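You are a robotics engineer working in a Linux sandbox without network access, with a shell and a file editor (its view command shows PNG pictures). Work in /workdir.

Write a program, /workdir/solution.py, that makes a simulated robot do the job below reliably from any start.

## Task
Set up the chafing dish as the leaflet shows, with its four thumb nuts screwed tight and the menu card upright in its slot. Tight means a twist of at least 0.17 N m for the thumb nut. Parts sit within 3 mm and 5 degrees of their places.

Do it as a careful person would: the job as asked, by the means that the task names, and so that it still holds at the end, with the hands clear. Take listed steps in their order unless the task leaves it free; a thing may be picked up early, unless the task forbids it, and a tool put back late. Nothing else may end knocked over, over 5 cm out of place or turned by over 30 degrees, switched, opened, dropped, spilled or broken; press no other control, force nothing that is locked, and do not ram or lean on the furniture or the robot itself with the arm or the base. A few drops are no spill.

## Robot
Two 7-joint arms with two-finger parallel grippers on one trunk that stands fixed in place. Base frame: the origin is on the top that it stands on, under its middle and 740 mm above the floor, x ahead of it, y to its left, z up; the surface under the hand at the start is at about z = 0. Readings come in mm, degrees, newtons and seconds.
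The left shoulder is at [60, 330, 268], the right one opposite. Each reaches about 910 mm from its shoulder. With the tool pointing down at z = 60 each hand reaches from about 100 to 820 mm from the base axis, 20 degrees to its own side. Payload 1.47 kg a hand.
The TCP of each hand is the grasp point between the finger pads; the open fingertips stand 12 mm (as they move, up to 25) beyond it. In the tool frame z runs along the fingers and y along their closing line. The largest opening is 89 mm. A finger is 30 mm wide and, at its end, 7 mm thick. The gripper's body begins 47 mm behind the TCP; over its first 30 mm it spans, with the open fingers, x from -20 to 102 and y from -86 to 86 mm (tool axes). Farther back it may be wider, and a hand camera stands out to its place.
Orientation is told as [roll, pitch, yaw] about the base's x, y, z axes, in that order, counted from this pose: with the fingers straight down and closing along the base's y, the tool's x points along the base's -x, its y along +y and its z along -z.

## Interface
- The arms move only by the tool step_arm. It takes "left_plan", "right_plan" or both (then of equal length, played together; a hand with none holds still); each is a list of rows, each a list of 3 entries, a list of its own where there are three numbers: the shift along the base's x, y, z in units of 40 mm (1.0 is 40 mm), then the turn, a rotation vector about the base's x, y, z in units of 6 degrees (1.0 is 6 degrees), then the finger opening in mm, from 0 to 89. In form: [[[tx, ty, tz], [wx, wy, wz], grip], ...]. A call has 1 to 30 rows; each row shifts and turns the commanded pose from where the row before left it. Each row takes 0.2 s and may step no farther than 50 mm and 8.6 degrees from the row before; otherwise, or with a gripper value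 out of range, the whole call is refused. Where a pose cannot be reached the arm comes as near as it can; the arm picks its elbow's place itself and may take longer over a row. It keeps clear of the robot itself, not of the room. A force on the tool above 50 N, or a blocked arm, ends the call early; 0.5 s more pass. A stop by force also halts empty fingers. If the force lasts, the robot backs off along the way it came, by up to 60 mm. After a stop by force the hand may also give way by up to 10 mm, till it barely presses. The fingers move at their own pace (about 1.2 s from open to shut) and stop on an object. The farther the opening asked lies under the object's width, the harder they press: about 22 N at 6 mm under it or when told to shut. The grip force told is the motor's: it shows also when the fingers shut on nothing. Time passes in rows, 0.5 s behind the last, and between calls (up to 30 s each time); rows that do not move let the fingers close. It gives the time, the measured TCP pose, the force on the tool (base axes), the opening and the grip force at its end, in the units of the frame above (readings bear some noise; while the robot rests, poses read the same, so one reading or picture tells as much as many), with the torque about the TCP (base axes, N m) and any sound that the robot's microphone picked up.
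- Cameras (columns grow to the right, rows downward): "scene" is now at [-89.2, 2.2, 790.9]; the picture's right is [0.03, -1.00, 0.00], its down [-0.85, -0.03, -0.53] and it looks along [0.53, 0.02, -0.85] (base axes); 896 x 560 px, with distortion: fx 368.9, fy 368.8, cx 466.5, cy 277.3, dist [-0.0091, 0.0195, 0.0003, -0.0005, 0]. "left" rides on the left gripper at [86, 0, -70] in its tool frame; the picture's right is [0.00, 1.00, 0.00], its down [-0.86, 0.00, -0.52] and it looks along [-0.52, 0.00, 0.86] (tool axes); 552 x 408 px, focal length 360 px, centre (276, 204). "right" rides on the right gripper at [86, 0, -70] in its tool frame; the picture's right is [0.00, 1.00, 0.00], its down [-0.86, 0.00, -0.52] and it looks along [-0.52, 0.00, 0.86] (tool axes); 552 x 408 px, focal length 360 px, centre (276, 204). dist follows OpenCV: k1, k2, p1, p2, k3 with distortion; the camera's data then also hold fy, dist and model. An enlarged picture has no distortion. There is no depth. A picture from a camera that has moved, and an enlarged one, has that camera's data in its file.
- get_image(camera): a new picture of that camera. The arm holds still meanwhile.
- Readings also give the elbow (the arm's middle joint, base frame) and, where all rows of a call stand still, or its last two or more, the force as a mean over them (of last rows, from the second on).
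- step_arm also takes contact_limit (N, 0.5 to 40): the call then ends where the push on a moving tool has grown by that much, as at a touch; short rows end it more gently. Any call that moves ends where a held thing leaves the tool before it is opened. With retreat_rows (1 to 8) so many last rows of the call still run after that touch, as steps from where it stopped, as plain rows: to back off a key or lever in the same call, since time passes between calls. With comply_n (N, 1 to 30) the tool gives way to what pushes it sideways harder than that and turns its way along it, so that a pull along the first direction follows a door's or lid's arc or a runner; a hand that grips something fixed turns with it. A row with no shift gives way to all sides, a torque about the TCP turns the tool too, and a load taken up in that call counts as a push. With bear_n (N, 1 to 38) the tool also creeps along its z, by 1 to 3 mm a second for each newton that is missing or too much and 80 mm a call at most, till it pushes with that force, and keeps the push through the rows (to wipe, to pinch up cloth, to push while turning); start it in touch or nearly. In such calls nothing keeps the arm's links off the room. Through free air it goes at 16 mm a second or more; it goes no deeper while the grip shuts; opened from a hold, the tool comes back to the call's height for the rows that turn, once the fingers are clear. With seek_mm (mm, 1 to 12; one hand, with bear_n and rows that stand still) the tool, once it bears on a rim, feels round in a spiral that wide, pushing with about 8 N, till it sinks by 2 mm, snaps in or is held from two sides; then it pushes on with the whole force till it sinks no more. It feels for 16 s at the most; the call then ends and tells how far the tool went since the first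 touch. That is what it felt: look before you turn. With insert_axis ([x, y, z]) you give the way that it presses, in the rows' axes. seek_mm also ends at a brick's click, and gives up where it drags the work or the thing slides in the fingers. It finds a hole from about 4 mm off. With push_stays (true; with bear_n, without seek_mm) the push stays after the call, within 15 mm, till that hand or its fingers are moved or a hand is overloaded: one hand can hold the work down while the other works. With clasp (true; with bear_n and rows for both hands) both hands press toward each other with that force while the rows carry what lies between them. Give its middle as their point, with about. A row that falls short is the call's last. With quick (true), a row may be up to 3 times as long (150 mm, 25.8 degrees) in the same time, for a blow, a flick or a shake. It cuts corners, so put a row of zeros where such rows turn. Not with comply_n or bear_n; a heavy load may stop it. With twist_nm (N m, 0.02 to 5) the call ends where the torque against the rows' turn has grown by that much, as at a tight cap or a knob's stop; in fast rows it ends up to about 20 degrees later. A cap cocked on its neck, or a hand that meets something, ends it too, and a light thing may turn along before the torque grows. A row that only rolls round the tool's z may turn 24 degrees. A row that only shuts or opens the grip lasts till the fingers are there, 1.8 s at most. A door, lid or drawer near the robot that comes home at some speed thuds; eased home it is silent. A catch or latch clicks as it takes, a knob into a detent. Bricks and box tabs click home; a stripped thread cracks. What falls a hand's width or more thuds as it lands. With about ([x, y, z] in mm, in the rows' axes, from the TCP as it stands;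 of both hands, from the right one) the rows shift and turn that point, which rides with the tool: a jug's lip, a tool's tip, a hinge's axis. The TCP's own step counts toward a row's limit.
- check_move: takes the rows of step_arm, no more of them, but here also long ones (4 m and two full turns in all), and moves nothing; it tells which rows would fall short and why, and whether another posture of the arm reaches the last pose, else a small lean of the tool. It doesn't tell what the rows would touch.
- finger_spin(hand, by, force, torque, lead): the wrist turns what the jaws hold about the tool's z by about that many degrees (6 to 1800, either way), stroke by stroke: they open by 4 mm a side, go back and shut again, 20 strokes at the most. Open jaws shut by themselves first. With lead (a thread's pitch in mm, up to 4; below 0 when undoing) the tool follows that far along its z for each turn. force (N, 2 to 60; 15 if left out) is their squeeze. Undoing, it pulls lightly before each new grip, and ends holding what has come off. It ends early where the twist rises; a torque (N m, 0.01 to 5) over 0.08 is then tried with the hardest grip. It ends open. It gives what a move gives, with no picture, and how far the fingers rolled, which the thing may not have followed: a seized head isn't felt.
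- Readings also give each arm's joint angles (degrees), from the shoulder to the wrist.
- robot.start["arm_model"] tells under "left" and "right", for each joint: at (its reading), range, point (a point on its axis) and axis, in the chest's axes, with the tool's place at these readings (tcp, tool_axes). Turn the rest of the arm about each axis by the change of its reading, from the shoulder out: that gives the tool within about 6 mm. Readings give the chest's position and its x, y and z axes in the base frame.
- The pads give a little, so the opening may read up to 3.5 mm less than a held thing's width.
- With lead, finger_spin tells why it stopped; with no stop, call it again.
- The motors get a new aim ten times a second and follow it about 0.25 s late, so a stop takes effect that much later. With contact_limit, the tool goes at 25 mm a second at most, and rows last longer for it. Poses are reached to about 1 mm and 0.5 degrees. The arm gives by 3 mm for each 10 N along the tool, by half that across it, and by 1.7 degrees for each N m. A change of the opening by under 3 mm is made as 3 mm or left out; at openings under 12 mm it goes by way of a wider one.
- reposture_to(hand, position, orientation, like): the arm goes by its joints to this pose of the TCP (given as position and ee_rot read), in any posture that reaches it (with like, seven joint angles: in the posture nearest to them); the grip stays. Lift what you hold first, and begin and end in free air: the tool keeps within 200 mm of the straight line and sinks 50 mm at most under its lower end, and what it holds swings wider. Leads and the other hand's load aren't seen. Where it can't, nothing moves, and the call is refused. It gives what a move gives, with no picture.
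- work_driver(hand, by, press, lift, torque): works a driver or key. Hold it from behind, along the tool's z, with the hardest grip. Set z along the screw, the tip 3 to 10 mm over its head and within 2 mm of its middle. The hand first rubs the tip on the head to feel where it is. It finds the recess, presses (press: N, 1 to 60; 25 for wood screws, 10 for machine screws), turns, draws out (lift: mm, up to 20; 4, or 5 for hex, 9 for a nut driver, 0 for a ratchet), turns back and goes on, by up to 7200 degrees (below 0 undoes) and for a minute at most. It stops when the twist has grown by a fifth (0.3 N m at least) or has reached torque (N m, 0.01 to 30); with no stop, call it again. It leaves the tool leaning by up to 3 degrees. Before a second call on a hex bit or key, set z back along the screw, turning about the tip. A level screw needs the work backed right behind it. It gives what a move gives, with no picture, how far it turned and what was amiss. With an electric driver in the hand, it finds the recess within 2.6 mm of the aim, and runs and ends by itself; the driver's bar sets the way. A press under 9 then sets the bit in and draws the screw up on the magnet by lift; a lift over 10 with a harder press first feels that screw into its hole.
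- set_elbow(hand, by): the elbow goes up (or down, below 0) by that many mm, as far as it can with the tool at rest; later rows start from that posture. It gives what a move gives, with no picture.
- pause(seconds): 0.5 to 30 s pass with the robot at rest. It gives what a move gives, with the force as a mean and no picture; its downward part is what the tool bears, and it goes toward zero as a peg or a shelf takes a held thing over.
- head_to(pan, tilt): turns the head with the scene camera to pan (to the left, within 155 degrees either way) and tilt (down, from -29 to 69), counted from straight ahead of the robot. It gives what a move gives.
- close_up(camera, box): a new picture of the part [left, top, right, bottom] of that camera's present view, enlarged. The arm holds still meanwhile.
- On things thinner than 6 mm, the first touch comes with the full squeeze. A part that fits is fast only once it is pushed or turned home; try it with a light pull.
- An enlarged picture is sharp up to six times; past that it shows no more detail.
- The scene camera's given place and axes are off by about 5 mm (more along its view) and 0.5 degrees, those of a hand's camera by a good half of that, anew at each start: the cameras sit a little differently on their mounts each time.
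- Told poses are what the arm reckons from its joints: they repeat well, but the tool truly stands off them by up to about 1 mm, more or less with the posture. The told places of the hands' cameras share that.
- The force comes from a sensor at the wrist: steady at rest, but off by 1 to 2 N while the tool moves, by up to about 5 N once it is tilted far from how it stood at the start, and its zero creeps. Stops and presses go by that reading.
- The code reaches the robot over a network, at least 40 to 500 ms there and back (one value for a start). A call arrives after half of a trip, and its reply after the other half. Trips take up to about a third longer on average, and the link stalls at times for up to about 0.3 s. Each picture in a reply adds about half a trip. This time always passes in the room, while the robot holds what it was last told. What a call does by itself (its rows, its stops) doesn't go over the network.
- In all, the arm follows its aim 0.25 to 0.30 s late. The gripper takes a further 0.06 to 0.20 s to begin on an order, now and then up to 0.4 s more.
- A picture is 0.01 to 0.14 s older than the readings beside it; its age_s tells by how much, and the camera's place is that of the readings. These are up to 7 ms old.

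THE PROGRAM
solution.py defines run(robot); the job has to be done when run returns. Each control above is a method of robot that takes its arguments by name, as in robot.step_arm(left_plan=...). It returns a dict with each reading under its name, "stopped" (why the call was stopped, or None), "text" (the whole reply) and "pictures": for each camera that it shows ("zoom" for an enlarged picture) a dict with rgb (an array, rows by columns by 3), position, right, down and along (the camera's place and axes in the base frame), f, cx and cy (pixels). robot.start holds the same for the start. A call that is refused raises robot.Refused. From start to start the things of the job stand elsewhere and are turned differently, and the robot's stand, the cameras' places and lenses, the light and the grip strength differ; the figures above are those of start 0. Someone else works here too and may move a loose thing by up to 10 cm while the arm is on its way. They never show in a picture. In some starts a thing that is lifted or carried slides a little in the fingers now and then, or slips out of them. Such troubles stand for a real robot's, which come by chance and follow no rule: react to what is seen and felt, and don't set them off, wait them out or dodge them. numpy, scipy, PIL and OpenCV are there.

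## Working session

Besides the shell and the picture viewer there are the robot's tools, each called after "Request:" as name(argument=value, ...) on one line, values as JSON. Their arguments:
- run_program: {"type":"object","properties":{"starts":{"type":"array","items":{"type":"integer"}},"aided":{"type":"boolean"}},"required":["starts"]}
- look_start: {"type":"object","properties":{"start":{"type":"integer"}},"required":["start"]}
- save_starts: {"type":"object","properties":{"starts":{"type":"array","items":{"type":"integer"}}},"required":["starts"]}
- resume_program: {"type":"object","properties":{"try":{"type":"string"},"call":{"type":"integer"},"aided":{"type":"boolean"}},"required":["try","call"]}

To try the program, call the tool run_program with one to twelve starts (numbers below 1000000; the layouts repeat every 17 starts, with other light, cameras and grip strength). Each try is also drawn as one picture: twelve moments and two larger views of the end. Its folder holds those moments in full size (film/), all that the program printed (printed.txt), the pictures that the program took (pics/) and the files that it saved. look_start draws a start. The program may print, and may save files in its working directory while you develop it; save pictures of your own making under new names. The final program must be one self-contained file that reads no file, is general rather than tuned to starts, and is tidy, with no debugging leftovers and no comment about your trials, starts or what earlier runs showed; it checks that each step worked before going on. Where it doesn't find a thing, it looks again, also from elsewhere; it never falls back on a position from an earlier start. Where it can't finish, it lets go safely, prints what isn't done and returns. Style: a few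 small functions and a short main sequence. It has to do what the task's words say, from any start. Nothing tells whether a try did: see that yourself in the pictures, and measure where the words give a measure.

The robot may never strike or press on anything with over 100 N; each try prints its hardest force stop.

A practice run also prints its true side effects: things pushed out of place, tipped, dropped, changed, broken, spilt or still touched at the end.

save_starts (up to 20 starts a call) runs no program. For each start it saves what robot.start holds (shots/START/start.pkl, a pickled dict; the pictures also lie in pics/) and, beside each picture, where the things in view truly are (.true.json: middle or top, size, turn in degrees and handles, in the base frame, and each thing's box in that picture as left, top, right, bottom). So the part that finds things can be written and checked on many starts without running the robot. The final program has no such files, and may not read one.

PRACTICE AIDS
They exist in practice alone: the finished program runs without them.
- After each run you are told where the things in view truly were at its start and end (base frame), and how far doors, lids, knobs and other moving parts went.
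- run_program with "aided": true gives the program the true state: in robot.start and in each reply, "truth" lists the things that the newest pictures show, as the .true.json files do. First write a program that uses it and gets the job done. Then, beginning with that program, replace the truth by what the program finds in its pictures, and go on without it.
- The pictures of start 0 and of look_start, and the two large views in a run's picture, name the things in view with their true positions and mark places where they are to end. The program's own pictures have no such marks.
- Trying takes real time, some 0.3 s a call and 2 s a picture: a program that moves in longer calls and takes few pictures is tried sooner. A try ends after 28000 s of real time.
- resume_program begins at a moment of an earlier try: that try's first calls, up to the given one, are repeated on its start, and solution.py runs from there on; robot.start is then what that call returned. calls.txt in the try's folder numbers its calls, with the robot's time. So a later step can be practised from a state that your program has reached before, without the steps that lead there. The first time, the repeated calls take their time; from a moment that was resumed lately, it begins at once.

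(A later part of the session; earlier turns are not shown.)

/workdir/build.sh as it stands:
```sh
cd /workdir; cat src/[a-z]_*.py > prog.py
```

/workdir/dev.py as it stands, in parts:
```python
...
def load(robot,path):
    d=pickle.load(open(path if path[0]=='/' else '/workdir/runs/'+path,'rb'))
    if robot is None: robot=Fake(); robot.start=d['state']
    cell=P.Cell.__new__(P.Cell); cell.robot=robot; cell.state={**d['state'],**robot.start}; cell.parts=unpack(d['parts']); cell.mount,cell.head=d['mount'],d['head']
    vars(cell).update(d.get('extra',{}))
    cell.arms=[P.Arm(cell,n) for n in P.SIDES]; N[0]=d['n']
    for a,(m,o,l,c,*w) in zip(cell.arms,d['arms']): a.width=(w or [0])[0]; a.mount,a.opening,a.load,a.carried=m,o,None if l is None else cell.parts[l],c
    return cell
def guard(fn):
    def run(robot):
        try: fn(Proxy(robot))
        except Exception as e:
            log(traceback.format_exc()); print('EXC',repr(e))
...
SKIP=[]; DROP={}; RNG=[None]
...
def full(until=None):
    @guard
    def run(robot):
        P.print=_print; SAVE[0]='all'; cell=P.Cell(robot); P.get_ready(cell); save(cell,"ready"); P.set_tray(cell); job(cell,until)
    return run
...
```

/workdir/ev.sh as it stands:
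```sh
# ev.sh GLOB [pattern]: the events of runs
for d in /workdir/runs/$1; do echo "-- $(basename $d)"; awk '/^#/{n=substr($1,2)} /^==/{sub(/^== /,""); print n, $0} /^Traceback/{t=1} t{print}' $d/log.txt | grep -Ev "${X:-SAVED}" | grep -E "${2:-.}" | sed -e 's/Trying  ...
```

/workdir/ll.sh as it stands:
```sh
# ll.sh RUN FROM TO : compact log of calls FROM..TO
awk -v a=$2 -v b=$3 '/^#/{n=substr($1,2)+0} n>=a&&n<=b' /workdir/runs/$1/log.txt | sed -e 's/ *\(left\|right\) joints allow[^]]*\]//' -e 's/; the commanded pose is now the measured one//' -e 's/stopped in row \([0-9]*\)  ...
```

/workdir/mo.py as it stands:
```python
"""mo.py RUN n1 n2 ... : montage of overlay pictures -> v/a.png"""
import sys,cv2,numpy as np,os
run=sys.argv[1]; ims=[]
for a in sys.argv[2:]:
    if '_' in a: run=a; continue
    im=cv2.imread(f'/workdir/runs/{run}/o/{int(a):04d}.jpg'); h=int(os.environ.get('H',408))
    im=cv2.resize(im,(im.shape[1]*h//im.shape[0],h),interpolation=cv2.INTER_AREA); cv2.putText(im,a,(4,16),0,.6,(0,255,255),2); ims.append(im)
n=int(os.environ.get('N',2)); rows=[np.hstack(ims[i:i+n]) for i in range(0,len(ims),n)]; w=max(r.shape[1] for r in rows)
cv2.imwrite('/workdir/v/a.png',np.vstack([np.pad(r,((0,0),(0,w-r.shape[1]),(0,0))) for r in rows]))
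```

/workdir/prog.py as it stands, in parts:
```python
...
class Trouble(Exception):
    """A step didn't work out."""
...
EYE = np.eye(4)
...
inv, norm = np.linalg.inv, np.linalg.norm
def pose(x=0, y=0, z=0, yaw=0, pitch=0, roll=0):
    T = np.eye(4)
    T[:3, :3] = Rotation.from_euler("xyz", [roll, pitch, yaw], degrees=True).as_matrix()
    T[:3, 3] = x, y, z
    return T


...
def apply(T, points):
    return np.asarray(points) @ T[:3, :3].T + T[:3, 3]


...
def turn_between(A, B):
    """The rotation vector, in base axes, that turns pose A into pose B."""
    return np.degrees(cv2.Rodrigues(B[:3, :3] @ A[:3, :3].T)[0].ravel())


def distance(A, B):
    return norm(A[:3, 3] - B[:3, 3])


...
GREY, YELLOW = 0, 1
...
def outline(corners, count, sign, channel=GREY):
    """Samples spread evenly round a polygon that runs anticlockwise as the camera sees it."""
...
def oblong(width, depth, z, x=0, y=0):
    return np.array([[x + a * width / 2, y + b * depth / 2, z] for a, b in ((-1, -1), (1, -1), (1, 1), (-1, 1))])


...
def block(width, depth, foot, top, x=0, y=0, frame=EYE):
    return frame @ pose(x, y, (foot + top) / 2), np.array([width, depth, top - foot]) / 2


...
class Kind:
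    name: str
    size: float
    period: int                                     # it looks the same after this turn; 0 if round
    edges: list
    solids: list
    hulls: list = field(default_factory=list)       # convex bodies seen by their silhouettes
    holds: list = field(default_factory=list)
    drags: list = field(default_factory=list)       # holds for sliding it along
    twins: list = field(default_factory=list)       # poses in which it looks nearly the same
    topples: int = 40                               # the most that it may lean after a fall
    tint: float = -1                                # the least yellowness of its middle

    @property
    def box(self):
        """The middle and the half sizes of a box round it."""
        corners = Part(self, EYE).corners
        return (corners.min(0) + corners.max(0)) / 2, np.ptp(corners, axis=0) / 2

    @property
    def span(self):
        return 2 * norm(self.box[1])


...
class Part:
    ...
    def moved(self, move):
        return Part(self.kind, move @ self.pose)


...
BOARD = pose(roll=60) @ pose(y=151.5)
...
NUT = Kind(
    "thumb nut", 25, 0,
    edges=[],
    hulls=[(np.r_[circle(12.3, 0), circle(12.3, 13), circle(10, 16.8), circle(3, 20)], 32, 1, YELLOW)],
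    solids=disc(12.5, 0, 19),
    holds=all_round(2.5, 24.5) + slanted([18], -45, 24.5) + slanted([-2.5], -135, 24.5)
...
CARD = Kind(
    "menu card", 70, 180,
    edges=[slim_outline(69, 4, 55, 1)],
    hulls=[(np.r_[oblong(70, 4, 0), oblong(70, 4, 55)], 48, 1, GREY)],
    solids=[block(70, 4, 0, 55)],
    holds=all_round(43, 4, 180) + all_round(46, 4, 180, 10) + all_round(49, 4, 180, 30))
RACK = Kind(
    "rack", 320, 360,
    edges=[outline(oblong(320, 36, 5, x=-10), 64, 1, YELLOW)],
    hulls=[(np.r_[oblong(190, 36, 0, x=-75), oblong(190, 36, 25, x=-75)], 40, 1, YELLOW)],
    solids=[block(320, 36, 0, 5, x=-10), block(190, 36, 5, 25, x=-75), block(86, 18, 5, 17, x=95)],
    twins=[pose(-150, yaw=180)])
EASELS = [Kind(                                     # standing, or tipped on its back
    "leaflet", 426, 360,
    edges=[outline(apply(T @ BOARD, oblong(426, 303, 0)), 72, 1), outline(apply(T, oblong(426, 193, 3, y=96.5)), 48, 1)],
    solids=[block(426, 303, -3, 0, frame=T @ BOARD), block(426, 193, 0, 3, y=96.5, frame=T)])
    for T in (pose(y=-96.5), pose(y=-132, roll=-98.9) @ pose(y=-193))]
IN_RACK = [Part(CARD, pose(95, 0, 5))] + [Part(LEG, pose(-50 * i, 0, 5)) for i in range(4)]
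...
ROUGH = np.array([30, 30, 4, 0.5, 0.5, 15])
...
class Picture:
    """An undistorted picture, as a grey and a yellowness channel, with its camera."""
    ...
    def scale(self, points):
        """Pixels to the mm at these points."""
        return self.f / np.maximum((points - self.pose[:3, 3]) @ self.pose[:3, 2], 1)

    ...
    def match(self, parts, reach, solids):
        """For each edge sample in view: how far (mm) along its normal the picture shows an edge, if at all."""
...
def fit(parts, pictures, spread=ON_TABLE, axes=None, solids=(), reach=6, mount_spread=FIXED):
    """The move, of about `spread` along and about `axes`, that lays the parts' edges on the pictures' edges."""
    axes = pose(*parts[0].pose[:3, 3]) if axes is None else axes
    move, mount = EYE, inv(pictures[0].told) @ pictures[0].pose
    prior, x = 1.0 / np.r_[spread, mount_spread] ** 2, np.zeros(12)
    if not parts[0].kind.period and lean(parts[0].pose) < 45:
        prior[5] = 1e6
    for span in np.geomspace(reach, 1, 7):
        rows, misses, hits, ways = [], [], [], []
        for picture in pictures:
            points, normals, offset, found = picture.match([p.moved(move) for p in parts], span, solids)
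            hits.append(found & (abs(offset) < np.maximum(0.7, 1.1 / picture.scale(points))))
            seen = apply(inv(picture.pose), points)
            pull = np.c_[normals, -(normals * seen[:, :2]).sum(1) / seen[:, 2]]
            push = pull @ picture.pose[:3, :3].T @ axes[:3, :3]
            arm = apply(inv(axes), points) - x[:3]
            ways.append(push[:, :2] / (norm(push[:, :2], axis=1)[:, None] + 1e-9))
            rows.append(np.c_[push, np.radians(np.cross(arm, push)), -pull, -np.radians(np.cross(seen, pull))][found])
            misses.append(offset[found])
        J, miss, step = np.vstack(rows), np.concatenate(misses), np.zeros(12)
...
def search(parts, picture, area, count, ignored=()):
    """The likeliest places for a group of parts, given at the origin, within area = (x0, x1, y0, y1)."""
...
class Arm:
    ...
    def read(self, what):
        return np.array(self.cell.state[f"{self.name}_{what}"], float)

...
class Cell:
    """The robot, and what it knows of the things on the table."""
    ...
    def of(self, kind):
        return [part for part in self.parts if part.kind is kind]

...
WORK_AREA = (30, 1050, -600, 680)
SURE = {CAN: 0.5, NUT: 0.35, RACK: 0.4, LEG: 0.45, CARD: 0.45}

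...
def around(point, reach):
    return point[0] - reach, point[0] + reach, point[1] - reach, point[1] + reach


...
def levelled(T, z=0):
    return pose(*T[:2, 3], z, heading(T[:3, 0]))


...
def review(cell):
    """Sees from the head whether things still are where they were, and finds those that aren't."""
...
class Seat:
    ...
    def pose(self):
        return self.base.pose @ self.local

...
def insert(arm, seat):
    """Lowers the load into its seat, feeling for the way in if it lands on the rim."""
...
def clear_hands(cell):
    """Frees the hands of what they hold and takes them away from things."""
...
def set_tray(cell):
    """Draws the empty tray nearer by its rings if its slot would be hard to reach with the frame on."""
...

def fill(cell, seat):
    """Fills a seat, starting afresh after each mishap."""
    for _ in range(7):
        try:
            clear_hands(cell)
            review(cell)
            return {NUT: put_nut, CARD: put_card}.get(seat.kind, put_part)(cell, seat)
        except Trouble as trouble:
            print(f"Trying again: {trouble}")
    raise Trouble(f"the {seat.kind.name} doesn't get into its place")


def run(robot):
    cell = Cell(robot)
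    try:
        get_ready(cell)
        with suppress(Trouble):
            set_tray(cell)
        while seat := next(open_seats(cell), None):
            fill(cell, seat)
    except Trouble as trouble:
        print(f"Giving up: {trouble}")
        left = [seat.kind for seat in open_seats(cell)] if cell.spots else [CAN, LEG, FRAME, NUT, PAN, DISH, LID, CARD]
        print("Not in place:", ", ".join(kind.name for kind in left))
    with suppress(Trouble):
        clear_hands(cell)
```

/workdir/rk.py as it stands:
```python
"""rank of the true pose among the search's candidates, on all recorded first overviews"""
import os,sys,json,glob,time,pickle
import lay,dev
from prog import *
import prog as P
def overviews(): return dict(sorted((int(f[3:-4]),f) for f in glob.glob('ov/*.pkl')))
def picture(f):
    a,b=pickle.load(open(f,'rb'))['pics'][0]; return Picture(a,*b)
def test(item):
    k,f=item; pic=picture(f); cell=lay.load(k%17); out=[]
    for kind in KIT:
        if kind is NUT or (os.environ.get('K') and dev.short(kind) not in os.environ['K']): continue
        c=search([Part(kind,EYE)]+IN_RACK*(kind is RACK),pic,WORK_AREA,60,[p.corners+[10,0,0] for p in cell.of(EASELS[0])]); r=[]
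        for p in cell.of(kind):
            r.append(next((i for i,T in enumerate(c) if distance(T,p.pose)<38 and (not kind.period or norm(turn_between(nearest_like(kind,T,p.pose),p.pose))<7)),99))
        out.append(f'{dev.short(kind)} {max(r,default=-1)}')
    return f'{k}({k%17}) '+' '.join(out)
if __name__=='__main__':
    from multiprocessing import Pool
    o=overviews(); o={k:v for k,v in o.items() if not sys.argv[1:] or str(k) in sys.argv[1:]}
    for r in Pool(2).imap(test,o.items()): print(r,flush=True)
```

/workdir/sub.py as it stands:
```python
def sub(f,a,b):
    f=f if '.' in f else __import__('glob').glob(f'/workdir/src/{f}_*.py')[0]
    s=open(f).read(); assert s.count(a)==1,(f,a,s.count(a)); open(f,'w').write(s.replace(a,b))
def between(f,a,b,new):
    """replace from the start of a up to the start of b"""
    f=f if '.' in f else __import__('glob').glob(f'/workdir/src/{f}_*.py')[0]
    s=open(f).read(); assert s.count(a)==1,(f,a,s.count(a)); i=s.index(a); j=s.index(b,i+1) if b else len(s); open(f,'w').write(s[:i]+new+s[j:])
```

View /workdir/v/a.png

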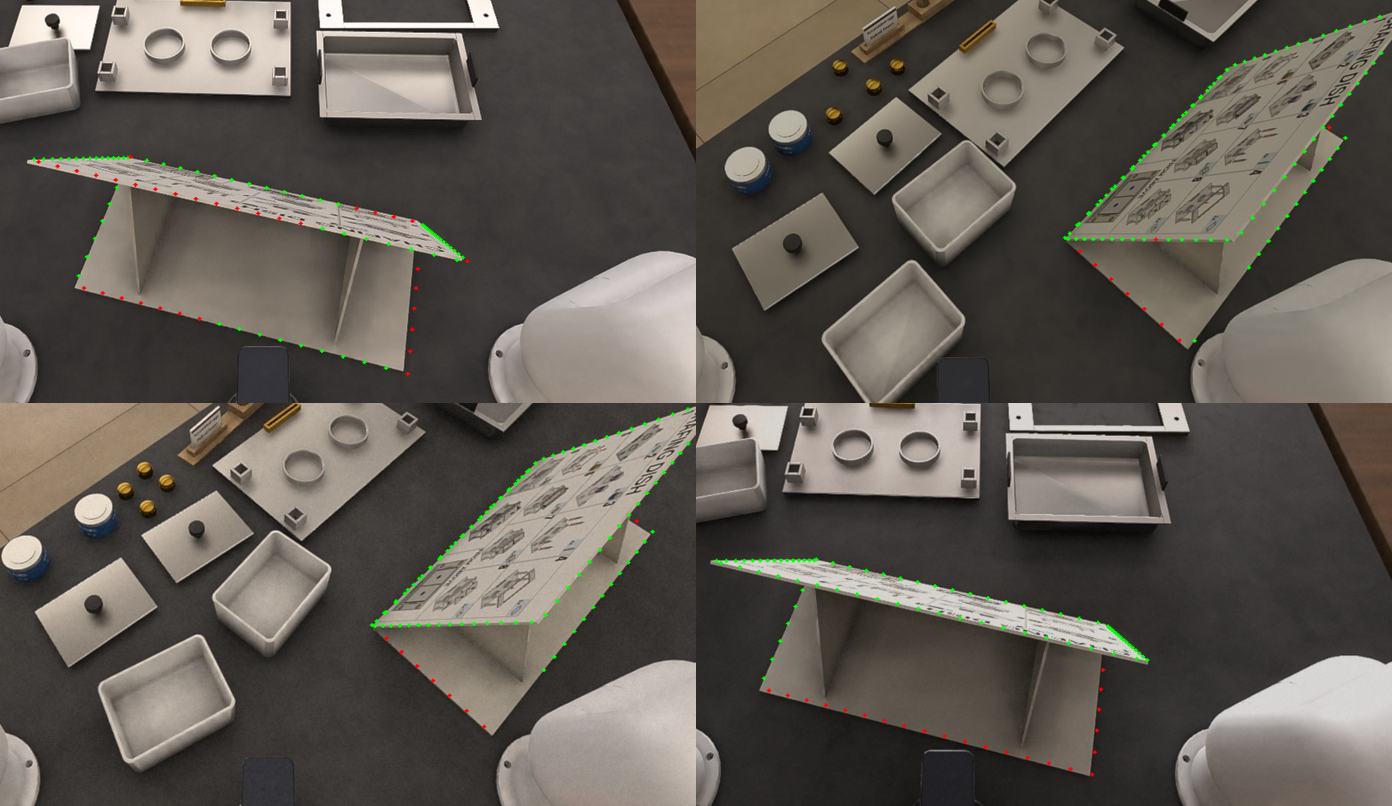

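```bash
cd /workdir && export OMP_NUM_THREADS=1 && cat > t1.py <<'E'
import rk,dev
from prog import *
data=[]
for k in rk.overviews():
    pic=rk.picture(f'ov/{k}.pkl'); g=[Part(EASELS[0],EYE)]
    r,T=max([(fit([p.moved(T) for p in g],[pic],ROUGH,reach=10),T) for T in search(g,pic,(150,450,-450,100),3)],key=lambda a:a[0].quality*(a[0].count>71))
    data.append((pic,levelled(r.move@T)))
def score(v):
    W,L,D,W2,ang,zb,y0,z0=v; T=pose(y=-96.5); B=pose(0,y0,z0,roll=ang)@pose(y=L/2)
    kind=Kind('l',426,360,[outline(apply(T @ B, oblong(W, L, 0)), 72, 1), outline(apply(T, oblong(W2, D, zb, y=D/2)), 48, 1)],[block(W, L, -3, 0, frame=T @ B), block(W2, D, 0, zb, y=D/2, frame=T)])
    q=[];e=[]
    for pic,P in data:
        r=dev._fit([Part(kind,P)],[pic],ROUGH,reach=6); q.append(r.quality); _,_,off,found=pic.match([Part(kind,r.move@P)],5,[]); e.append(np.where(found,np.minimum(abs(off),3),3).mean())
    return np.mean(e),np.round(q,2)
v=np.array([426,303,193,426,60,3,0,0.]); best=score(v); print(best)
for s in (2,2,1,1):
    for i in range(8):
        for d in (s,-s):
            w=v.copy(); w[i]+=d*(.3 if i==4 else 1); r=score(w)
            if r[0]<best[0]-.003: v,best=w,r; break
    print(v,best,flush=True)
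E
timeout 570 python t1.py
```

```text
(np.float64(0.535395844403127), array([0.6, 0.5, 0.7, 0.7, 0.6, 0.8, 1. , 1. , 1. , 0.8, 0.8, 0.5, 0.9, 0.7, 0.9]))
[424. 305. 193. 428.  60.   3.   0.   0.] (np.float64(0.48325836367414254), array([0.6, 0.7, 0.9, 0.9, 0.6, 0.8, 0.9, 0.8, 1. , 0.9, 1. , 0.5, 0.9, 1. , 0.9]))
[424. 305. 193. 428.  60.   3.   0.   0.] (np.float64(0.48325836367414254), array([0.6, 0.7, 0.9, 0.9, 0.6, 0.8, 0.9, 0.8, 1. , 0.9, 1. , 0.5, 0.9, 1. , 0.9]))
[425. 305. 193. 428.  60.   3.   0.   0.] (np.float64(0.4750124312249142), array([0.6, 0.4, 0.9, 0.9, 0.6, 0.8, 1. , 0.8, 1. , 1. , 1. , 0.5, 0.9, 1. , 0.9]))
[425. 305. 193. 428.  60.   3.   0.   0.] (np.float64(0.4750124312249142), array([0.6, 0.4, 0.9, 0.9, 0.6, 0.8, 1. , 0.8, 1. , 1. , 1. , 0.5, 0.9, 1. , 0.9]))
```

```bash
cd /workdir && export OMP_NUM_THREADS=1 && python - <<'E'
from sub import *
sub('b','''    tint: float = -1 ''','''    vague: float = 1                                # its true edges may lie this far from the ones given
    tint: float = -1 ''')
sub('b','oblong(426, 303, 0)), 72, 1), outline(apply(T, oblong(426, 193','oblong(426, 304, 0)), 72, 1), outline(apply(T, oblong(426, 192')
sub('b','''    solids=[block(426, 303, -3, 0, frame=T @ BOARD), block(426, 193, 0, 3, y=96.5, frame=T)])''','''    solids=[block(426, 304, -3, 0, frame=T @ BOARD), block(426, 192, 0, 3, y=96.5, frame=T)], vague=6)''')
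sub('c','''    for span in np.geomspace(reach, 1, 7):''','''    for span in np.geomspace(reach, parts[0].kind.vague, 7):''')
sub('c','np.maximum(0.7, 1.1 / picture.scale(points))','np.maximum(0.7 * span, 1.1 / picture.scale(points))')
E
sh build.sh; cat > t1.py <<'E'
import rk,dev,pickle
from prog import *
def shot(i):
    d=pickle.load(open(f'shots/{i}/start.pkl','rb')); st=d; d=d['pictures']['scene']
    K=np.array([[d['f'],0,d['cx']],[0,d.get('fy',d['f']),d['cy']],[0,0,1]]); K2=K.copy(); K2[1,1]=d['f']
    class R: start=st
    c=Cell(R)
    return Picture(dict(d,rgb=cv2.undistort(d['rgb'],K,np.array(d.get('dist',[0,0,0,0.])),None,K2)),EYE,[s for a in c.arms for s in a.solids+a.fingers])
def t(k):
    pic=rk.picture(f'ov/{k}.pkl') if k>16 else shot(k); out=[]
    for kind in EASELS:
        g=[Part(kind,EYE)]
        r=sorted([(round(r.quality,2),r.count) for r in [fit([p.moved(T) for p in g],[pic],ROUGH,reach=10) for T in search(g,pic,WORK_AREA,16)] if r.count>71]+[(0,0)],reverse=True)
        out.append(r[:1])
    return f'{k} '+' '.join(f'{q:.2f}/{n}' for o in out for q,n in o)
if __name__=='__main__':
    from multiprocessing import Pool
    print('; '.join(Pool(2).map(t,[1,2,14,15]+list(rk.overviews()))))
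E
timeout 570 python t1.py
```

```text
1 0.92/117 0.56/83; 2 0.00/0 0.00/0; 14 0.00/0 0.95/88; 15 0.74/81 0.00/0; 18 0.92/117 0.59/95; 35 0.92/117 0.58/95; 40 0.97/108 0.65/77; 41 0.97/103 0.00/0; 47 0.86/98 0.62/92; 56 0.90/96 0.60/96; 57 0.96/107 0.79/96; 58 0.96/103 0.58/92; 71 0.97/110 0.76/96; 74 0.97/107 0.79/96; 75 0.97/104 0.78/96; 86 0.92/117 0.59/95; 89 0.96/115 0.84/96; 95 0.97/102 0.52/97; 101 0.94/113 0.80/96
```

```bash
cd /workdir && export OMP_NUM_THREADS=1 && python - <<'E'
from sub import *
sub('f','CARD: 0.45}','CARD: 0.45} | dict.fromkeys(EASELS, 0.7)')
between('i','def fill(cell, seat):','def run(robot):','''def persist(cell, step, *arguments):
    """Does a step, starting afresh after each mishap; tells whether it got done."""
    for _ in range(7):
        try:
            clear_hands(cell)
            review(cell)
            step(cell, *arguments)
            return True
        except Trouble as trouble:
            print(f"Trying again: {trouble}")
    return False


def fill(cell, seat):
    if not persist(cell, {NUT: put_nut, CARD: put_card}.get(seat.kind, put_part), seat):
        raise Trouble(f"the {seat.kind.name} doesn't get into its place")


''')
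sub('i','''        with suppress(Trouble):
            set_tray(cell)
''','''        persist(cell, set_tray)
''')
sub('dev.py','P.set_tray(cell); job','P.persist(cell,P.set_tray); job')
E
sh build.sh; python --version; cat > solution.py <<'E'
import sys; sys.path.insert(0,'/workdir')
import dev
dev.SKIP[:]=['nut']
run=dev.full()
E
rm -rf runs/02[56]*/o
```

```text
Python 3.13.15
```

Request:
run_program(starts=[104,116,117,89], aided=true)

```text
start 104: the program ran to its end; ended at 264 s after 83 calls; force stops 0; side effects: none; picture: runs/029_start104/film.png
truly, at the start (base frame, mm): burner tray middle [522.0, -91.0, 17.0], turned 134.0 degrees; square leg middle [757.0, -60.0, 66.0], turned 140.0 degrees; square leg middle [718.0, -28.0, 66.0], turned 141.0 degrees; square leg middle [707.0, 5.0, 62.0], turned 141.0 degrees; square leg middle [657.0, 22.0, 63.0], turned 141.0 degrees; fuel can middle [434.0, 264.0, 21.0], turned 153.0 degrees; fuel can middle [378.0, 324.0, 21.0], turned 136.0 degrees; pan frame middle [909.0, -268.0, 6.0], turned 134.0 degrees; water pan middle [695.0, -391.0, 35.0], turned 143.0 degrees; food dish middle [282.0, 28.0, 32.0], turned -136.0 degrees; dish lid middle [371.0, 109.0, 16.0], turned -140.0 degrees; food dish middle [146.0, 154.0, 32.0], turned -145.0 degrees; dish lid middle [263.0, 255.0, 16.0], turned -125.0 degrees; menu card middle [568.0, 99.0, 32.0], turned 141.0 degrees; thumb nut middle [527.0, 177.0, 10.0], turned 139.0 degrees; thumb nut middle [487.0, 220.0, 10.0], turned 125.0 degrees
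truly, at the end (base frame, mm): burner tray middle [522.0, -91.0, 17.0], turned 134.0 degrees; square leg middle [757.0, -60.0, 66.0], turned 140.0 degrees; square leg middle [718.0, -28.0, 66.0], turned 141.0 degrees; square leg middle [707.0, 5.0, 62.0], turned 141.0 degrees; square leg middle [657.0, 22.0, 63.0], turned 141.0 degrees; fuel can middle [434.0, 264.0, 21.0], turned 153.0 degrees; fuel can middle [378.0, 324.0, 21.0], turned 136.0 degrees; pan frame middle [909.0, -268.0, 6.0], turned 134.0 degrees; water pan middle [695.0, -391.0, 35.0], turned 143.0 degrees; food dish middle [282.0, 28.0, 32.0], turned -136.0 degrees; dish lid middle [371.0, 109.0, 16.0], turned -140.0 degrees; food dish middle [146.0, 154.0, 32.0], turned -145.0 degrees; dish lid middle [263.0, 255.0, 16.0], turned -125.0 degrees; menu card middle [568.0, 99.0, 32.0], turned 141.0 degrees; thumb nut middle [527.0, 177.0, 10.0], turned 139.0 degrees; thumb nut middle [487.0, 220.0, 10.0], turned 125.0 degrees
EXC Trouble("a rack can't be found")

start 116: the program ran to its end; ended at 519 s after 361 calls; force stops 0; side effects: cd pan is still touched; picture: runs/029_start116/film.png
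truly, at the start (base frame, mm): burner tray middle [537.0, -117.0, 17.0], turned 131.0 degrees; square leg middle [742.0, -69.0, 66.0], turned 128.0 degrees; square leg middle [711.0, -30.0, 66.0], turned 128.0 degrees; square leg middle [680.0, 10.0, 66.0], turned 128.0 degrees; square leg middle [650.0, 49.0, 66.0], turned 128.0 degrees; fuel can middle [422.0, 282.0, 21.0], turned 137.0 degrees; fuel can middle [344.0, 365.0, 21.0], turned 129.0 degrees; pan frame middle [900.0, -285.0, 6.0], turned 135.0 degrees; water pan middle [709.0, -410.0, 35.0], turned 142.0 degrees; food dish middle [317.0, 17.0, 32.0], turned -137.0 degrees; dish lid middle [385.0, 97.0, 16.0], turned -135.0 degrees; food dish middle [177.0, 133.0, 32.0], turned -130.0 degrees; dish lid middle [282.0, 240.0, 16.0], turned -126.0 degrees; menu card middle [591.0, 124.0, 33.0], turned 128.0 degrees; thumb nut middle [523.0, 189.0, 10.0], turned 137.0 degrees; thumb nut middle [505.0, 233.0, 10.0], turned 131.0 degrees
truly, at the end (base frame, mm): burner tray middle [537.0, -117.0, 17.0], turned 131.0 degrees; square leg middle [394.0, -59.0, 73.0], turned 130.0 degrees; square leg middle [485.0, 19.0, 73.0], turned 132.0 degrees; square leg middle [573.0, -268.0, 73.0], turned 131.0 degrees; square leg middle [664.0, -189.0, 73.0], turned 131.0 degrees; fuel can middle [565.0, -165.0, 33.0], turned 133.0 degrees; fuel can middle [494.0, -82.0, 33.0], turned 125.0 degrees; pan frame middle [528.0, -124.0, 118.0], turned 130.0 degrees; water pan middle [705.0, -408.0, 35.0], turned 142.0 degrees; food dish middle [317.0, 17.0, 32.0], turned -137.0 degrees; dish lid middle [385.0, 97.0, 16.0], turned -135.0 degrees; food dish middle [177.0, 133.0, 32.0], turned -130.0 degrees; dish lid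 middle [282.0, 240.0, 16.0], turned -126.0 degrees; menu card middle [591.0, 124.0, 33.0], turned 128.0 degrees; thumb nut middle [523.0, 189.0, 10.0], turned 137.0 degrees; thumb nut middle [505.0, 233.0, 10.0], turned 131.0 degrees
FAILED the water pan doesn't get into its place
EXC Trouble('the water pan has slipped')

start 117: the program ran to its end; ended at 122 s after 52 calls; force stops 0; side effects: none; picture: runs/029_start117/film.png
truly, at the start (base frame, mm): burner tray middle [545.0, -101.0, 17.0], turned 133.0 degrees; square leg middle [782.0, -59.0, 66.0], turned 144.0 degrees; square leg middle [742.0, -30.0, 66.0], turned 144.0 degrees; square leg middle [701.0, -1.0, 66.0], turned 144.0 degrees; fuel can middle [427.0, 259.0, 21.0], turned 123.0 degrees; fuel can middle [362.0, 341.0, 21.0], turned 120.0 degrees; pan frame middle [872.0, -249.0, 6.0], turned 136.0 degrees; water pan middle [717.0, -405.0, 35.0], turned 127.0 degrees; food dish middle [294.0, 28.0, 32.0], turned -140.0 degrees; dish lid middle [386.0, 123.0, 16.0], turned -143.0 degrees; food dish middle [131.0, 147.0, 32.0], turned -111.0 degrees; dish lid middle [251.0, 241.0, 16.0], turned -143.0 degrees; menu card middle [585.0, 86.0, 32.0], turned 144.0 degrees; thumb nut middle [558.0, 186.0, 10.0], turned 126.0 degrees; thumb nut middle [498.0, 200.0, 10.0], turned 141.0 degrees; thumb nut middle [507.0, 134.0, 10.0], turned 103.0 degrees
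truly, at the end (base frame, mm): burner tray middle [545.0, -101.0, 17.0], turned 133.0 degrees; square leg middle [782.0, -59.0, 66.0], turned 144.0 degrees; square leg middle [742.0, -30.0, 66.0], turned 144.0 degrees; square leg middle [701.0, -1.0, 66.0], turned 144.0 degrees; fuel can middle [427.0, 259.0, 21.0], turned 123.0 degrees; fuel can middle [362.0, 341.0, 21.0], turned 120.0 degrees; pan frame middle [872.0, -249.0, 6.0], turned 136.0 degrees; water pan middle [717.0, -405.0, 35.0], turned 127.0 degrees; food dish middle [294.0, 28.0, 32.0], turned -140.0 degrees; dish lid middle [386.0, 123.0, 16.0], turned -143.0 degrees; food dish middle [131.0, 147.0, 32.0], turned -111.0 degrees; dish lid middle [251.0, 241.0, 16.0], turned -143.0 degrees; menu card middle [585.0, 86.0, 32.0], turned 144.0 degrees; thumb nut middle [558.0, 186.0, 10.0], turned 126.0 degrees; thumb nut middle [498.0, 200.0, 10.0], turned 141.0 degrees; thumb nut middle [507.0, 134.0, 10.0], turned 103.0 degrees
EXC Trouble("a burner tray can't be found")

start 89: the program ran to its end; ended at 828 s after 564 calls; force stops 0; side effects: none; picture: runs/029_start89/film.png
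truly, at the start (base frame, mm): burner tray middle [556.0, -86.0, 17.0], turned 139.0 degrees; square leg middle [755.0, -72.0, 66.0], turned 135.0 degrees; square leg middle [720.0, -36.0, 66.0], turned 135.0 degrees; square leg middle [685.0, -1.0, 66.0], turned 135.0 degrees; square leg middle [650.0, 35.0, 66.0], turned 135.0 degrees; fuel can middle [424.0, 253.0, 21.0], turned 137.0 degrees; fuel can middle [337.0, 365.0, 21.0], turned 148.0 degrees; pan frame middle [880.0, -277.0, 6.0], turned 135.0 degrees; water pan middle [709.0, -426.0, 35.0], turned 141.0 degrees; food dish middle [285.0, 22.0, 32.0], turned -144.0 degrees; dish lid middle [386.0, 113.0, 16.0], turned -130.0 degrees; food dish middle [117.0, 115.0, 32.0], turned -96.0 degrees; dish lid middle [248.0, 247.0, 16.0], turned -131.0 degrees; menu card middle [583.0, 102.0, 33.0], turned 135.0 degrees; thumb nut middle [544.0, 198.0, 10.0], turned 143.0 degrees; thumb nut middle [486.0, 217.0, 10.0], turned 132.0 degrees
truly, at the end (base frame, mm): burner tray middle [534.0, -109.0, 17.0], turned 140.0 degrees; square leg middle [384.0, -74.0, 73.0], turned 49.0 degrees; square leg middle [670.0, -160.0, 73.0], turned 139.0 degrees; square leg middle [593.0, -252.0, 73.0], turned 139.0 degrees; square leg middle [462.0, 17.0, 73.0], turned 140.0 degrees; fuel can middle [569.0, -153.0, 33.0], turned 145.0 degrees; pan frame middle [527.0, -118.0, 118.0], turned 139.0 degrees; water pan middle [527.0, -117.0, 116.0], turned 140.0 degrees; food dish middle [566.0, -151.0, 117.0], turned 140.0 degrees; dish lid middle [567.0, -150.0, 157.0], turned 139.0 degrees; food dish middle [487.0, -84.0, 117.0], turned 140.0 degrees; dish lid middle [487.0, -82.0, 157.0], turned 139.0 degrees; menu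 card middle [594.0, -40.0, 40.0], turned 140.0 degrees; thumb nut middle [544.0, 198.0, 10.0], turned 143.0 degrees; thumb nut middle [486.0, 217.0, 10.0], turned 132.0 degrees; thumb nut middle [510.0, 161.0, 10.0], turned 163.0 degrees
```

```bash
cd /workdir; X='SAVED|PLAN |DONE' W=170 sh ev.sh '029*' | grep -v "^ *File\|^ *[a-z^~].*(\|^ *[~^]"; grep -n "PLAN water" runs/029_start116/log.txt | cut -c1-150
```

```text
-- 029_start104
Traceback (most recent call last):
prog.Trouble: a rack can't be found
-- 029_start116
231 PRINT the pan frame is not where it should be
236 PLACES pan frame lost [ 899. -285. 6.] [[887 -318 10]] truth [((938 -365 6) 139 0)]
242 MAKE pan frame [ 934. -366. 6.] 1 q1.05 [ 936.6 -365.3 6.1] lean0 truth ((938 -365 6) 139 0) 19s
311 PRINT the water pan has slipped
317 PRINT it can't be seen how the water pan lies in the fingers
323 PRINT it can't be seen how the water pan lies in the fingers
329 PRINT it can't be seen how the water pan lies in the fingers
335 PRINT it can't be seen how the water pan lies in the fingers
341 PRINT it can't be seen how the water pan lies in the fingers
342 PRINT the water pan can't be brought into its seat
346 PRINT the water pan has slipped
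348 PRINT the water pan has slipped
351 PRINT the water pan has slipped
353 PRINT the water pan has slipped
356 PRINT the water pan has slipped
358 PRINT the water pan has slipped
358 FAILED the water pan doesn't get into its place
Traceback (most recent call last):
prog.Trouble: the water pan has slipped
-- 029_start117
Traceback (most recent call last):
prog.Trouble: a burner tray can't be found
-- 029_start89
274 PRINT the pan frame has slipped
276 PLACES pan frame lost [ 489. -151. 6.] [[601 -295 10]] truth [((515 -203 35) 150 19)]
286 MAKE pan frame [ 601. -295. 10.] 3 q0.96 [ 512.8 -203.6 35.5] lean18 truth ((515 -203 35) 150 19) 29s
610:== PLAN water pan right 8 (116.0 0.0 72.6|0.0 0.0 90.0) [ -1.  19.   0. 102.  -0.  59. -53.] 0.0
611:== PLAN water pan right 8 (116.0 0.0 72.6|0.0 0.0 90.0) [ -1.  19.   0. 102.  -0.  59. -53.] 0.0
```

```bash
cd /workdir && W=200 sh ll.sh 029_start116 300 322; ls runs/029_start116/o | grep "^03[01].*jpg" | tr '\n' ' '; N=3 H=380 python mo.py 029_start116 307 310 314
```

```text
#300 pic right
 fit water pan 1 OK q0.96 n165 (707.5 -409.4 -0.0|0.0 -0.0 142.3) d [ 3.37 -0.33 -0. ] [0. 0. 0.08] err[-1.5 0.6 -0. ] yaw0.3 tilt0
#301 rep right [-1 19 0 102 0 59 -53]  -> t438.5 [612.5 -338.4 173.2] [-0.2 -0.1 -127.9] F [0.1 0.1 0.0] gap 49.9 0.1
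#302 r=1x[0 0 0 0 0 0] g70  -> t439.8 [612.5 -338.4 173.1] [-0.2 -0.1 -127.9] F [-0.1 0.0 0.3] gap 69.9 0.0
#303 pic right
 fit water pan 1 OK q0.77 n108 (708.2 -410.3 0.0|0.0 -0.0 142.3) d [ 0.67 -0.81 0. ] [-0. 0. 0.03] err[-0.8 -0.3 0. ] yaw0.3 tilt0
#304 r=4x[ 3.9 -0.9 -68.5 -0. -0.2 0.2] g18  -> t441.3 [616.0 -339.5 104.3] [0.1 0.2 -127.9] F [-0.2 0.3 0.3] gap 17.7 0.0
#305 pic right
 fit water pan 1 OK q0.91 n51 (708.4 -410.5 0.0|0.0 -0.0 142.4) d [ 0.22 -0.26 0. ] [0. 0. 0.14] err[-0.6 -0.5 0. ] yaw0.4 tilt0
#306 r=2x[ 0.5 -0.3 -31.7 -0.1 0.2 0.3] g18 contact_limit=6  -> t443.4 [616.3 -339.5 72.2] [0.1 0.2 -127.4] F [-0.1 0.3 0.1] gap 17.7 0.0
#307 r=1x[0 0 0 0 0 0] g0  -> t444.6 [616.0 -339.5 73.1] [0.1 0.1 -127.6] F [-0.9 0.2 0.1] gap 3.9 20.6
#308 pic right
 fit water pan 1 OK q0.83 n33 (708.0 -410.3 -0.0|0.0 -0.0 142.4) d [-0.45 0.21 -0.02] [ 0.01 0.01 -0.07] err[-1. -0.3 -0. ] yaw0.4 tilt0
#309 r=3x[ 0. 0. 35. 0. 0. 0.] g0 contact_limit=30  -> t447.6 [617.0 -339.5 106.8] [-0.1 0.0 -127.4] F [0.0 0.1 -4.4] gap 5.7 22.6
#310 rep right [-2 -16 1 105 0 90 -53]  -> t449.4 [448.9 -337.4 396.3] [0.2 -0.5 -127.6] F [0.1 0.2 -4.0] gap 8.1 23.3
#311 r=6x[0 0 0 0 0 0] g0  -> t451.2 [449.8 -336.9 395.7] [0.2 -0.6 -127.5] F [0.1 0.3 -4.1] gap 8.1 23.3
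== PRINT Trying again: the water pan has slipped
#312 r=2x[ 0. 0. 10. 0. 0. 0.] g0  -> t452.3 [449.0 -337.5 405.9] [0.2 -0.6 -127.6] F [0.1 0.4 -4.3] gap 8.1 22.5
#313 rep right [37 3 0 109 0 68 -4]  -> t454.9 [452.9 -36.4 257.1] [0.2 0.2 -139.1] F [-0.2 0.1 -4.1] gap 8.1 22.7
#314 pic right
 fit burner tray 8 OK q0.78 n56 (528.0 -124.6 -0.0|0.0 -0.0 130.6) d [-0.52 -0.47 -0. ] [ 0. -0. -0.09] err[-0.6 -0.5 -0. ] yaw-0.4 tilt0
#315 pic right
#316 pic scene
 load water pan FAIL q0.08 n31 q0.03 n96 (529.1 -124.1 184.2|-0.1 0.1 130.9) d [0. 0. 0.] [0. 0. 0.] err[ 6. -7.1 28.2] yaw-0.1 tilt14 vs0
#317 r=6x[0 0 0 0 0 0] g0  -> t458.6 [452.9 -36.5 257.2] [0.2 0.2 -139.2] F [-0.1 0.1 -4.1] gap 8.1 22.8
== PRINT Trying again: it can't be seen how the water pan lies in the fingers
#318 r=2x[ 0. 0. 10. 0. 0. 0.] g0  -> t459.6 [452.4 -36.1 267.1] [0.2 0.3 -139.1] F [-0.1 0.1 -4.2] gap 8.1 22.7
#319 rep right [37 3 0 109 0 68 -4]  -> t460.5 [452.4 -35.8 256.8] [0.2 0.2 -139.2] F [-0.3 0.1 -3.8] gap 8.1 23.0
#320 pic right
 fit burner tray 8 OK q0.81 n56 (527.8 -124.8 -0.0|-0.0 -0.0 130.5) d [-0.26 -0.2 -0. ] [ 0. -0. -0.06] err[-0.9 -0.7 -0. ] yaw-0.5 tilt0
#321 pic right
#322 pic scene
 load water pan FAIL q0.06 n32 q0.04 n96 (528.4 -123.7 183.9|-0.1 0.1 130.8) d [0. 0. 0.] [0. 0. 0.] err[ 5.4 -7.7 27.9] yaw-0.2 tilt14 vs0
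0300.jpg 0303.jpg 0305.jpg 0308.jpg 0314.jpg 0315.jpg 0316.jpg [ WARN:0@0.007] global loadsave.cpp:275 findDecoder imread_('/workdir/runs/029_start116/o/0307.jpg'): can't open/read file: check file path/integrity
Traceback (most recent call last):
  File "/workdir/mo.py", line 7, in <module>
    im=cv2.resize(im,(im.shape[1]*h//im.shape[0],h),interpolation=cv2.INTER_AREA); cv2.putText(im,a,(4,16),0,.6,(0,255,255),2); ims.append(im)
                      ^^^^^^^^
AttributeError: 'NoneType' object has no attribute 'shape'
```

View /workdir/v/a.png

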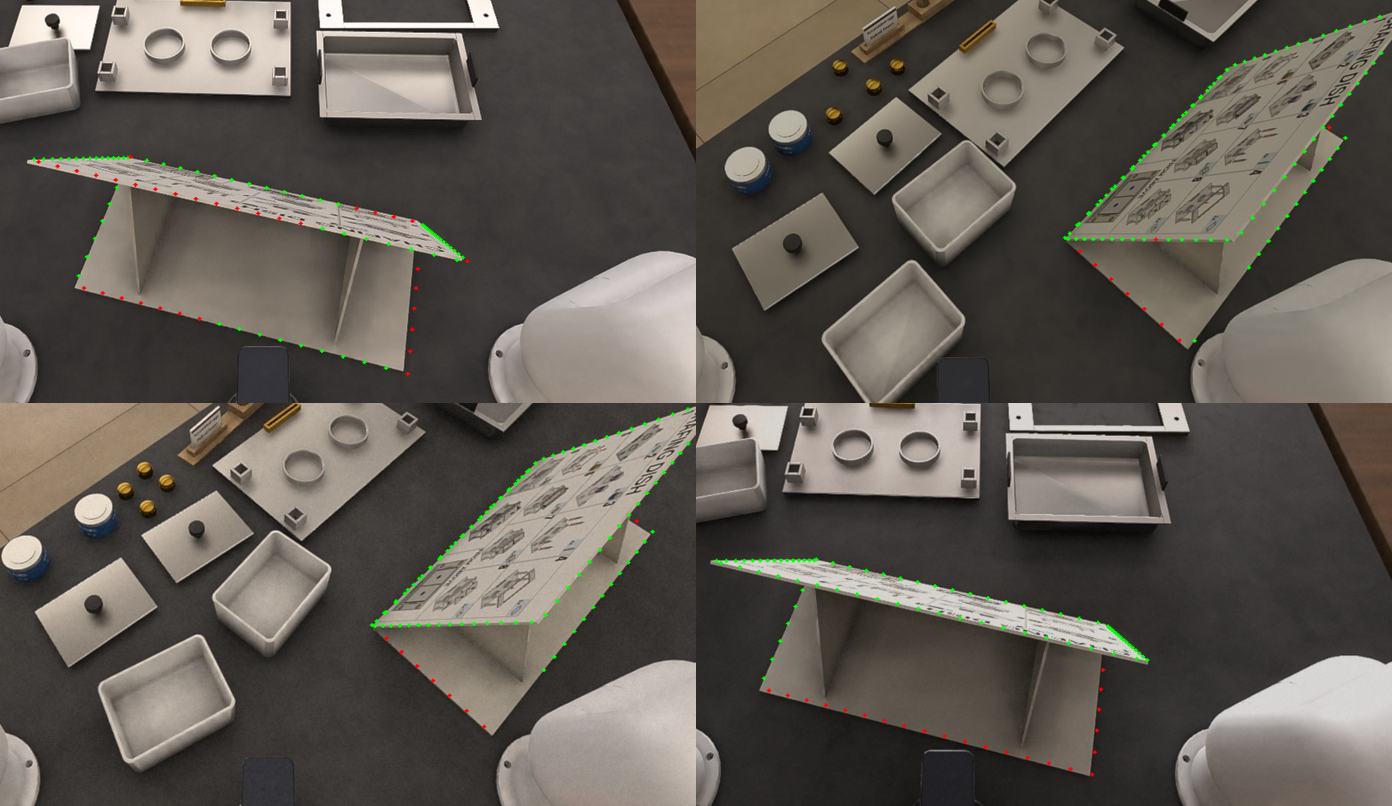

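```bash
cd /workdir && python - <<'E'
import glob,re,numpy as np
for f in sorted(glob.glob('runs/0[12]*/log.txt')):
    t=open(f).read(); g=np.array([(float(a),float(b)) for a,b in re.findall(r'gap ([\d.]+) ([\d.]+)',t)] or [(0,0)])
    a=g[(abs(g[:,0]-4)<.6)&(g[:,1]>10),1]; b=g[(abs(g[:,0]-16)<.6)&(g[:,1]>10),1]
    tl=re.findall(r'load water pan.*tilt(\d+)',t)
    if len(a) or len(b): print(f[5:-8].replace('start',''),round(np.median(a),1) if len(a) else '-',round(np.median(b),1) if len(b) else '-',','.join(tl[:3]),end=' | ')
E
echo; grep -n "detect rack" runs/029_start104/log.txt | head -3;  N=3 H=380 python mo.py 029_start116 308 315 316
```

```text
011_0 - 18.9  | 013_0 - 18.9  | 013_3 - 25.1  | 013_5 - 23.6  | 015_1 26.3 -  | 015_13 24.3 -  | 015_22 26.3 -  | 015_5 25.1 -  | 016_13 24.2 -  | 016_30 23.2 -  | 016_39 26.3 -  | 016_5 25.3 -  | 017_13 - 25.8  | 017_30 - 24.8  | 017_39 - 27.9  | 017_5 - 26.8  | 020_0 - 21.6  | 020_1 - 27.8  | 020_3 - 27.8  | 020_9 - 28.0  | 021_1 26.2 27.9 1,1,2 | 021_4 - 27.9  | 021_5 25.2 26.9 2,1 | 021_9 26.2 27.9 3,2 | 022_9 26.2 -  | 023_9 25.7 -  | 024_10 - 28.0  | 024_13 - 25.9  | 024_6 - 27.9  | 024_7 - 27.8  | 025_35 26.2 27.9 1,1 | 025_40 - 26.9  | 025_41 24.2 25.9 2,2 | 025_47 26.3 27.8 1,4 | 026_56 26.0 27.9 1,0 | 026_57 - 28.0  | 026_58 - 27.9  | 027_18 23.3 25.0 4,0 | 027_71 26.1 27.9 2,9,1 | 027_74 26.2 28.0 2,0 | 027_75 26.1 28.0 1,1 | 028_101 26.1 27.9 1,1 | 028_86 26.0 27.9 1,0 | 028_89 - 28.0  | 029_116 21.2 23.0 14,14,14 | 029_89 26.2 28.0 2,2 | 
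20:   detect rack [  30 1050 -600  680] ['(638.1 27.0 0.0|0.0 0.0 140.9)'] 22.5s
90:   detect rack [  30 1050 -600  680] [] 19.6s
108:   detect rack [ 100  500 -100  300] [] 2.6s
```

View /workdir/v/a.png

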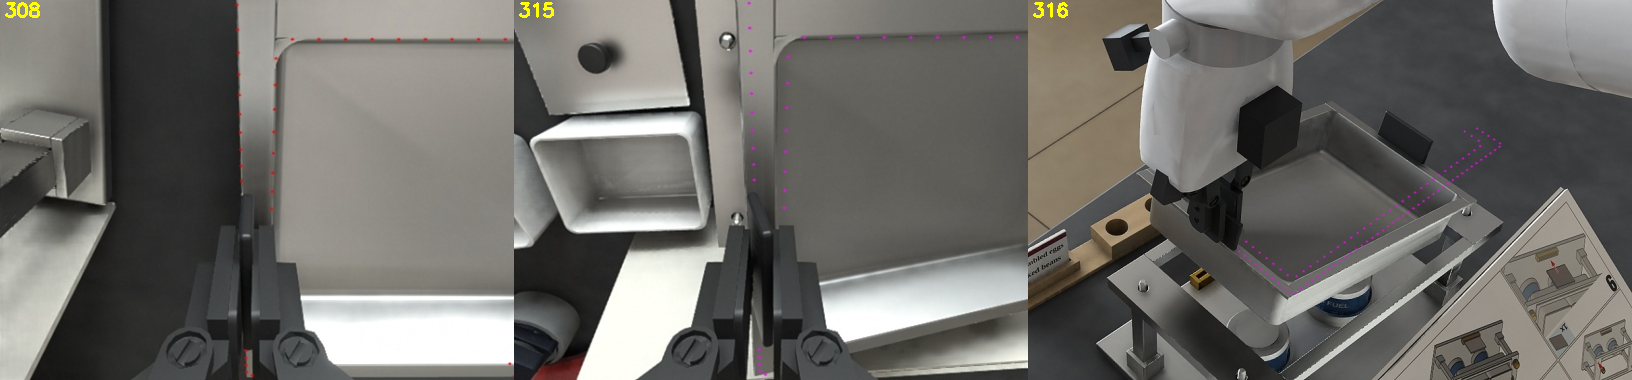

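```bash
cd /workdir && export OMP_NUM_THREADS=1 && cp runs/029_start104/o/0009_detect.pkl ov/104.pkl; cp runs/029_start116/o/0009_detect.pkl ov/116.pkl; ls runs/029_start104/o/*detect.pkl | head -5; cat > t1.py <<'E'
import rk,dev,lay
from prog import *
import dataclasses as dc
base=(np.r_[oblong(320,36,0,x=-10),oblong(320,36,5,x=-10)],64,1,YELLOW)
V=[RACK,dc.replace(RACK,edges=[],hulls=RACK.hulls+[base]),dc.replace(RACK,edges=[],hulls=RACK.hulls+[base],vague=4),
   dc.replace(RACK,edges=[outline(oblong(190,36,25,x=-75),60,1),outline(oblong(130,36,5,x=85),40,1)],hulls=[]),
   dc.replace(RACK,edges=[outline(oblong(190,34,25,x=-75),60,1),outline(oblong(130,34,5,x=85),40,1)],hulls=[])]
def t(k):
    pic=rk.picture(f'ov/{k}.pkl'); cell=lay.load(k%17); true=cell.of(RACK)[0].pose; out=[]
    c=search([Part(RACK,EYE)]+IN_RACK,pic,around(true[:3,3],150),8)
    for kind in V:
        g=[Part(kind,EYE)]+IN_RACK; r=[(dev._fit([p.moved(T) for p in g],[pic],ROUGH,reach=10),T) for T in c]
        ok=[distance(f.move@T,true)<35 and norm(turn_between(f.move@T,true))<5 for f,T in r]
        out.append('%.2f/%.2f'%(max([f.quality for (f,T),o in zip(r,ok) if o]+[0]),max([f.quality for (f,T),o in zip(r,ok) if not o]+[0])))
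    return f'{k} '+' '.join(out)
if __name__=='__main__':
    from multiprocessing import Pool
    print('\n'.join(Pool(2).map(t,[104,116,18,40,47,56,71,89,95,101])))
E
timeout 570 python t1.py
```

```text
runs/029_start104/o/0009_detect.pkl
runs/029_start104/o/0010_detect.pkl
runs/029_start104/o/0040_detect.pkl
runs/029_start104/o/0041_detect.pkl
runs/029_start104/o/0047_detect.pkl
104 0.65/0.54 0.64/0.57 0.80/0.68 0.71/0.59 0.70/0.59
116 0.80/0.68 0.84/0.70 0.88/0.74 0.90/0.74 0.89/0.74
18 0.70/0.61 0.75/0.62 0.81/0.71 0.77/0.65 0.76/0.63
40 0.75/0.63 0.79/0.64 0.83/0.69 0.84/0.67 0.85/0.68
47 0.75/0.68 0.80/0.70 0.89/0.79 0.84/0.74 0.85/0.72
56 0.73/0.58 0.78/0.64 0.83/0.80 0.79/0.68 0.80/0.66
71 0.77/0.64 0.84/0.67 0.88/0.72 0.88/0.70 0.88/0.70
89 0.78/0.72 0.85/0.73 0.88/0.76 0.88/0.71 0.88/0.77
95 0.80/0.68 0.87/0.70 0.90/0.72 0.92/0.73 0.91/0.73
101 0.84/0.71 0.89/0.73 0.92/0.75 0.94/0.75 0.94/0.75
```

```bash
cd /workdir && export OMP_NUM_THREADS=1 && grep -n "detect" runs/029_start104/log.txt | head -22 | cut -c1-150 | grep -v "dish\|can\|nut"; N=2 H=480 python mo.py 029_start104 40 41
```

```text
16:   detect leaflet [  30 1050 -600  680] [] 10.3s
17:   detect leaflet [  30 1050 -600  680] ['(518.5 208.7 0.0|0.0 0.0 -46.9)', '(819.3 -99.9 0.0|0.0 0.0 -45.5)'] 5.7s
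19:   detect burner tray [  30 1050 -600  680] ['(512.8 -106.7 0.0|0.0 0.0 134.5)'] 11.3s
20:   detect rack [  30 1050 -600  680] ['(638.1 27.0 0.0|0.0 0.0 140.9)'] 22.5s
21:   detect pan frame [  30 1050 -600  680] ['(905.8 -275.7 0.0|0.0 0.0 134.5)', '(743.8 -424.8 0.0|0.0 0.0 142.6)'] 6.4s
22:   detect water pan [  30 1050 -600  680] ['(690.3 -397.2 0.0|0.0 0.0 142.7)'] 4.6s
86:   detect burner tray [ 442.  602. -171.  -11.] ['(512.9 -106.8 0.0|0.0 0.0 134.5)'] 1.5s
87:   detect leaflet [  30 1050 -600  680] [] 5.4s
88:   detect leaflet [  30 1050 -600  680] ['(526.4 221.9 0.0|0.0 0.0 -47.1)', '(818.1 -92.7 0.0|0.0 0.0 -45.7)'] 4.3s
90:   detect rack [  30 1050 -600  680] [] 19.6s
91:   detect pan frame [  30 1050 -600  680] ['(743.3 -417.2 0.0|0.0 0.0 142.4)'] 5.9s
92:   detect water pan [  30 1050 -600  680] [] 3.8s
108:   detect rack [ 100  500 -100  300] [] 2.6s
109:   detect water pan [ 100  500 -100  300] [] 0.5s
```

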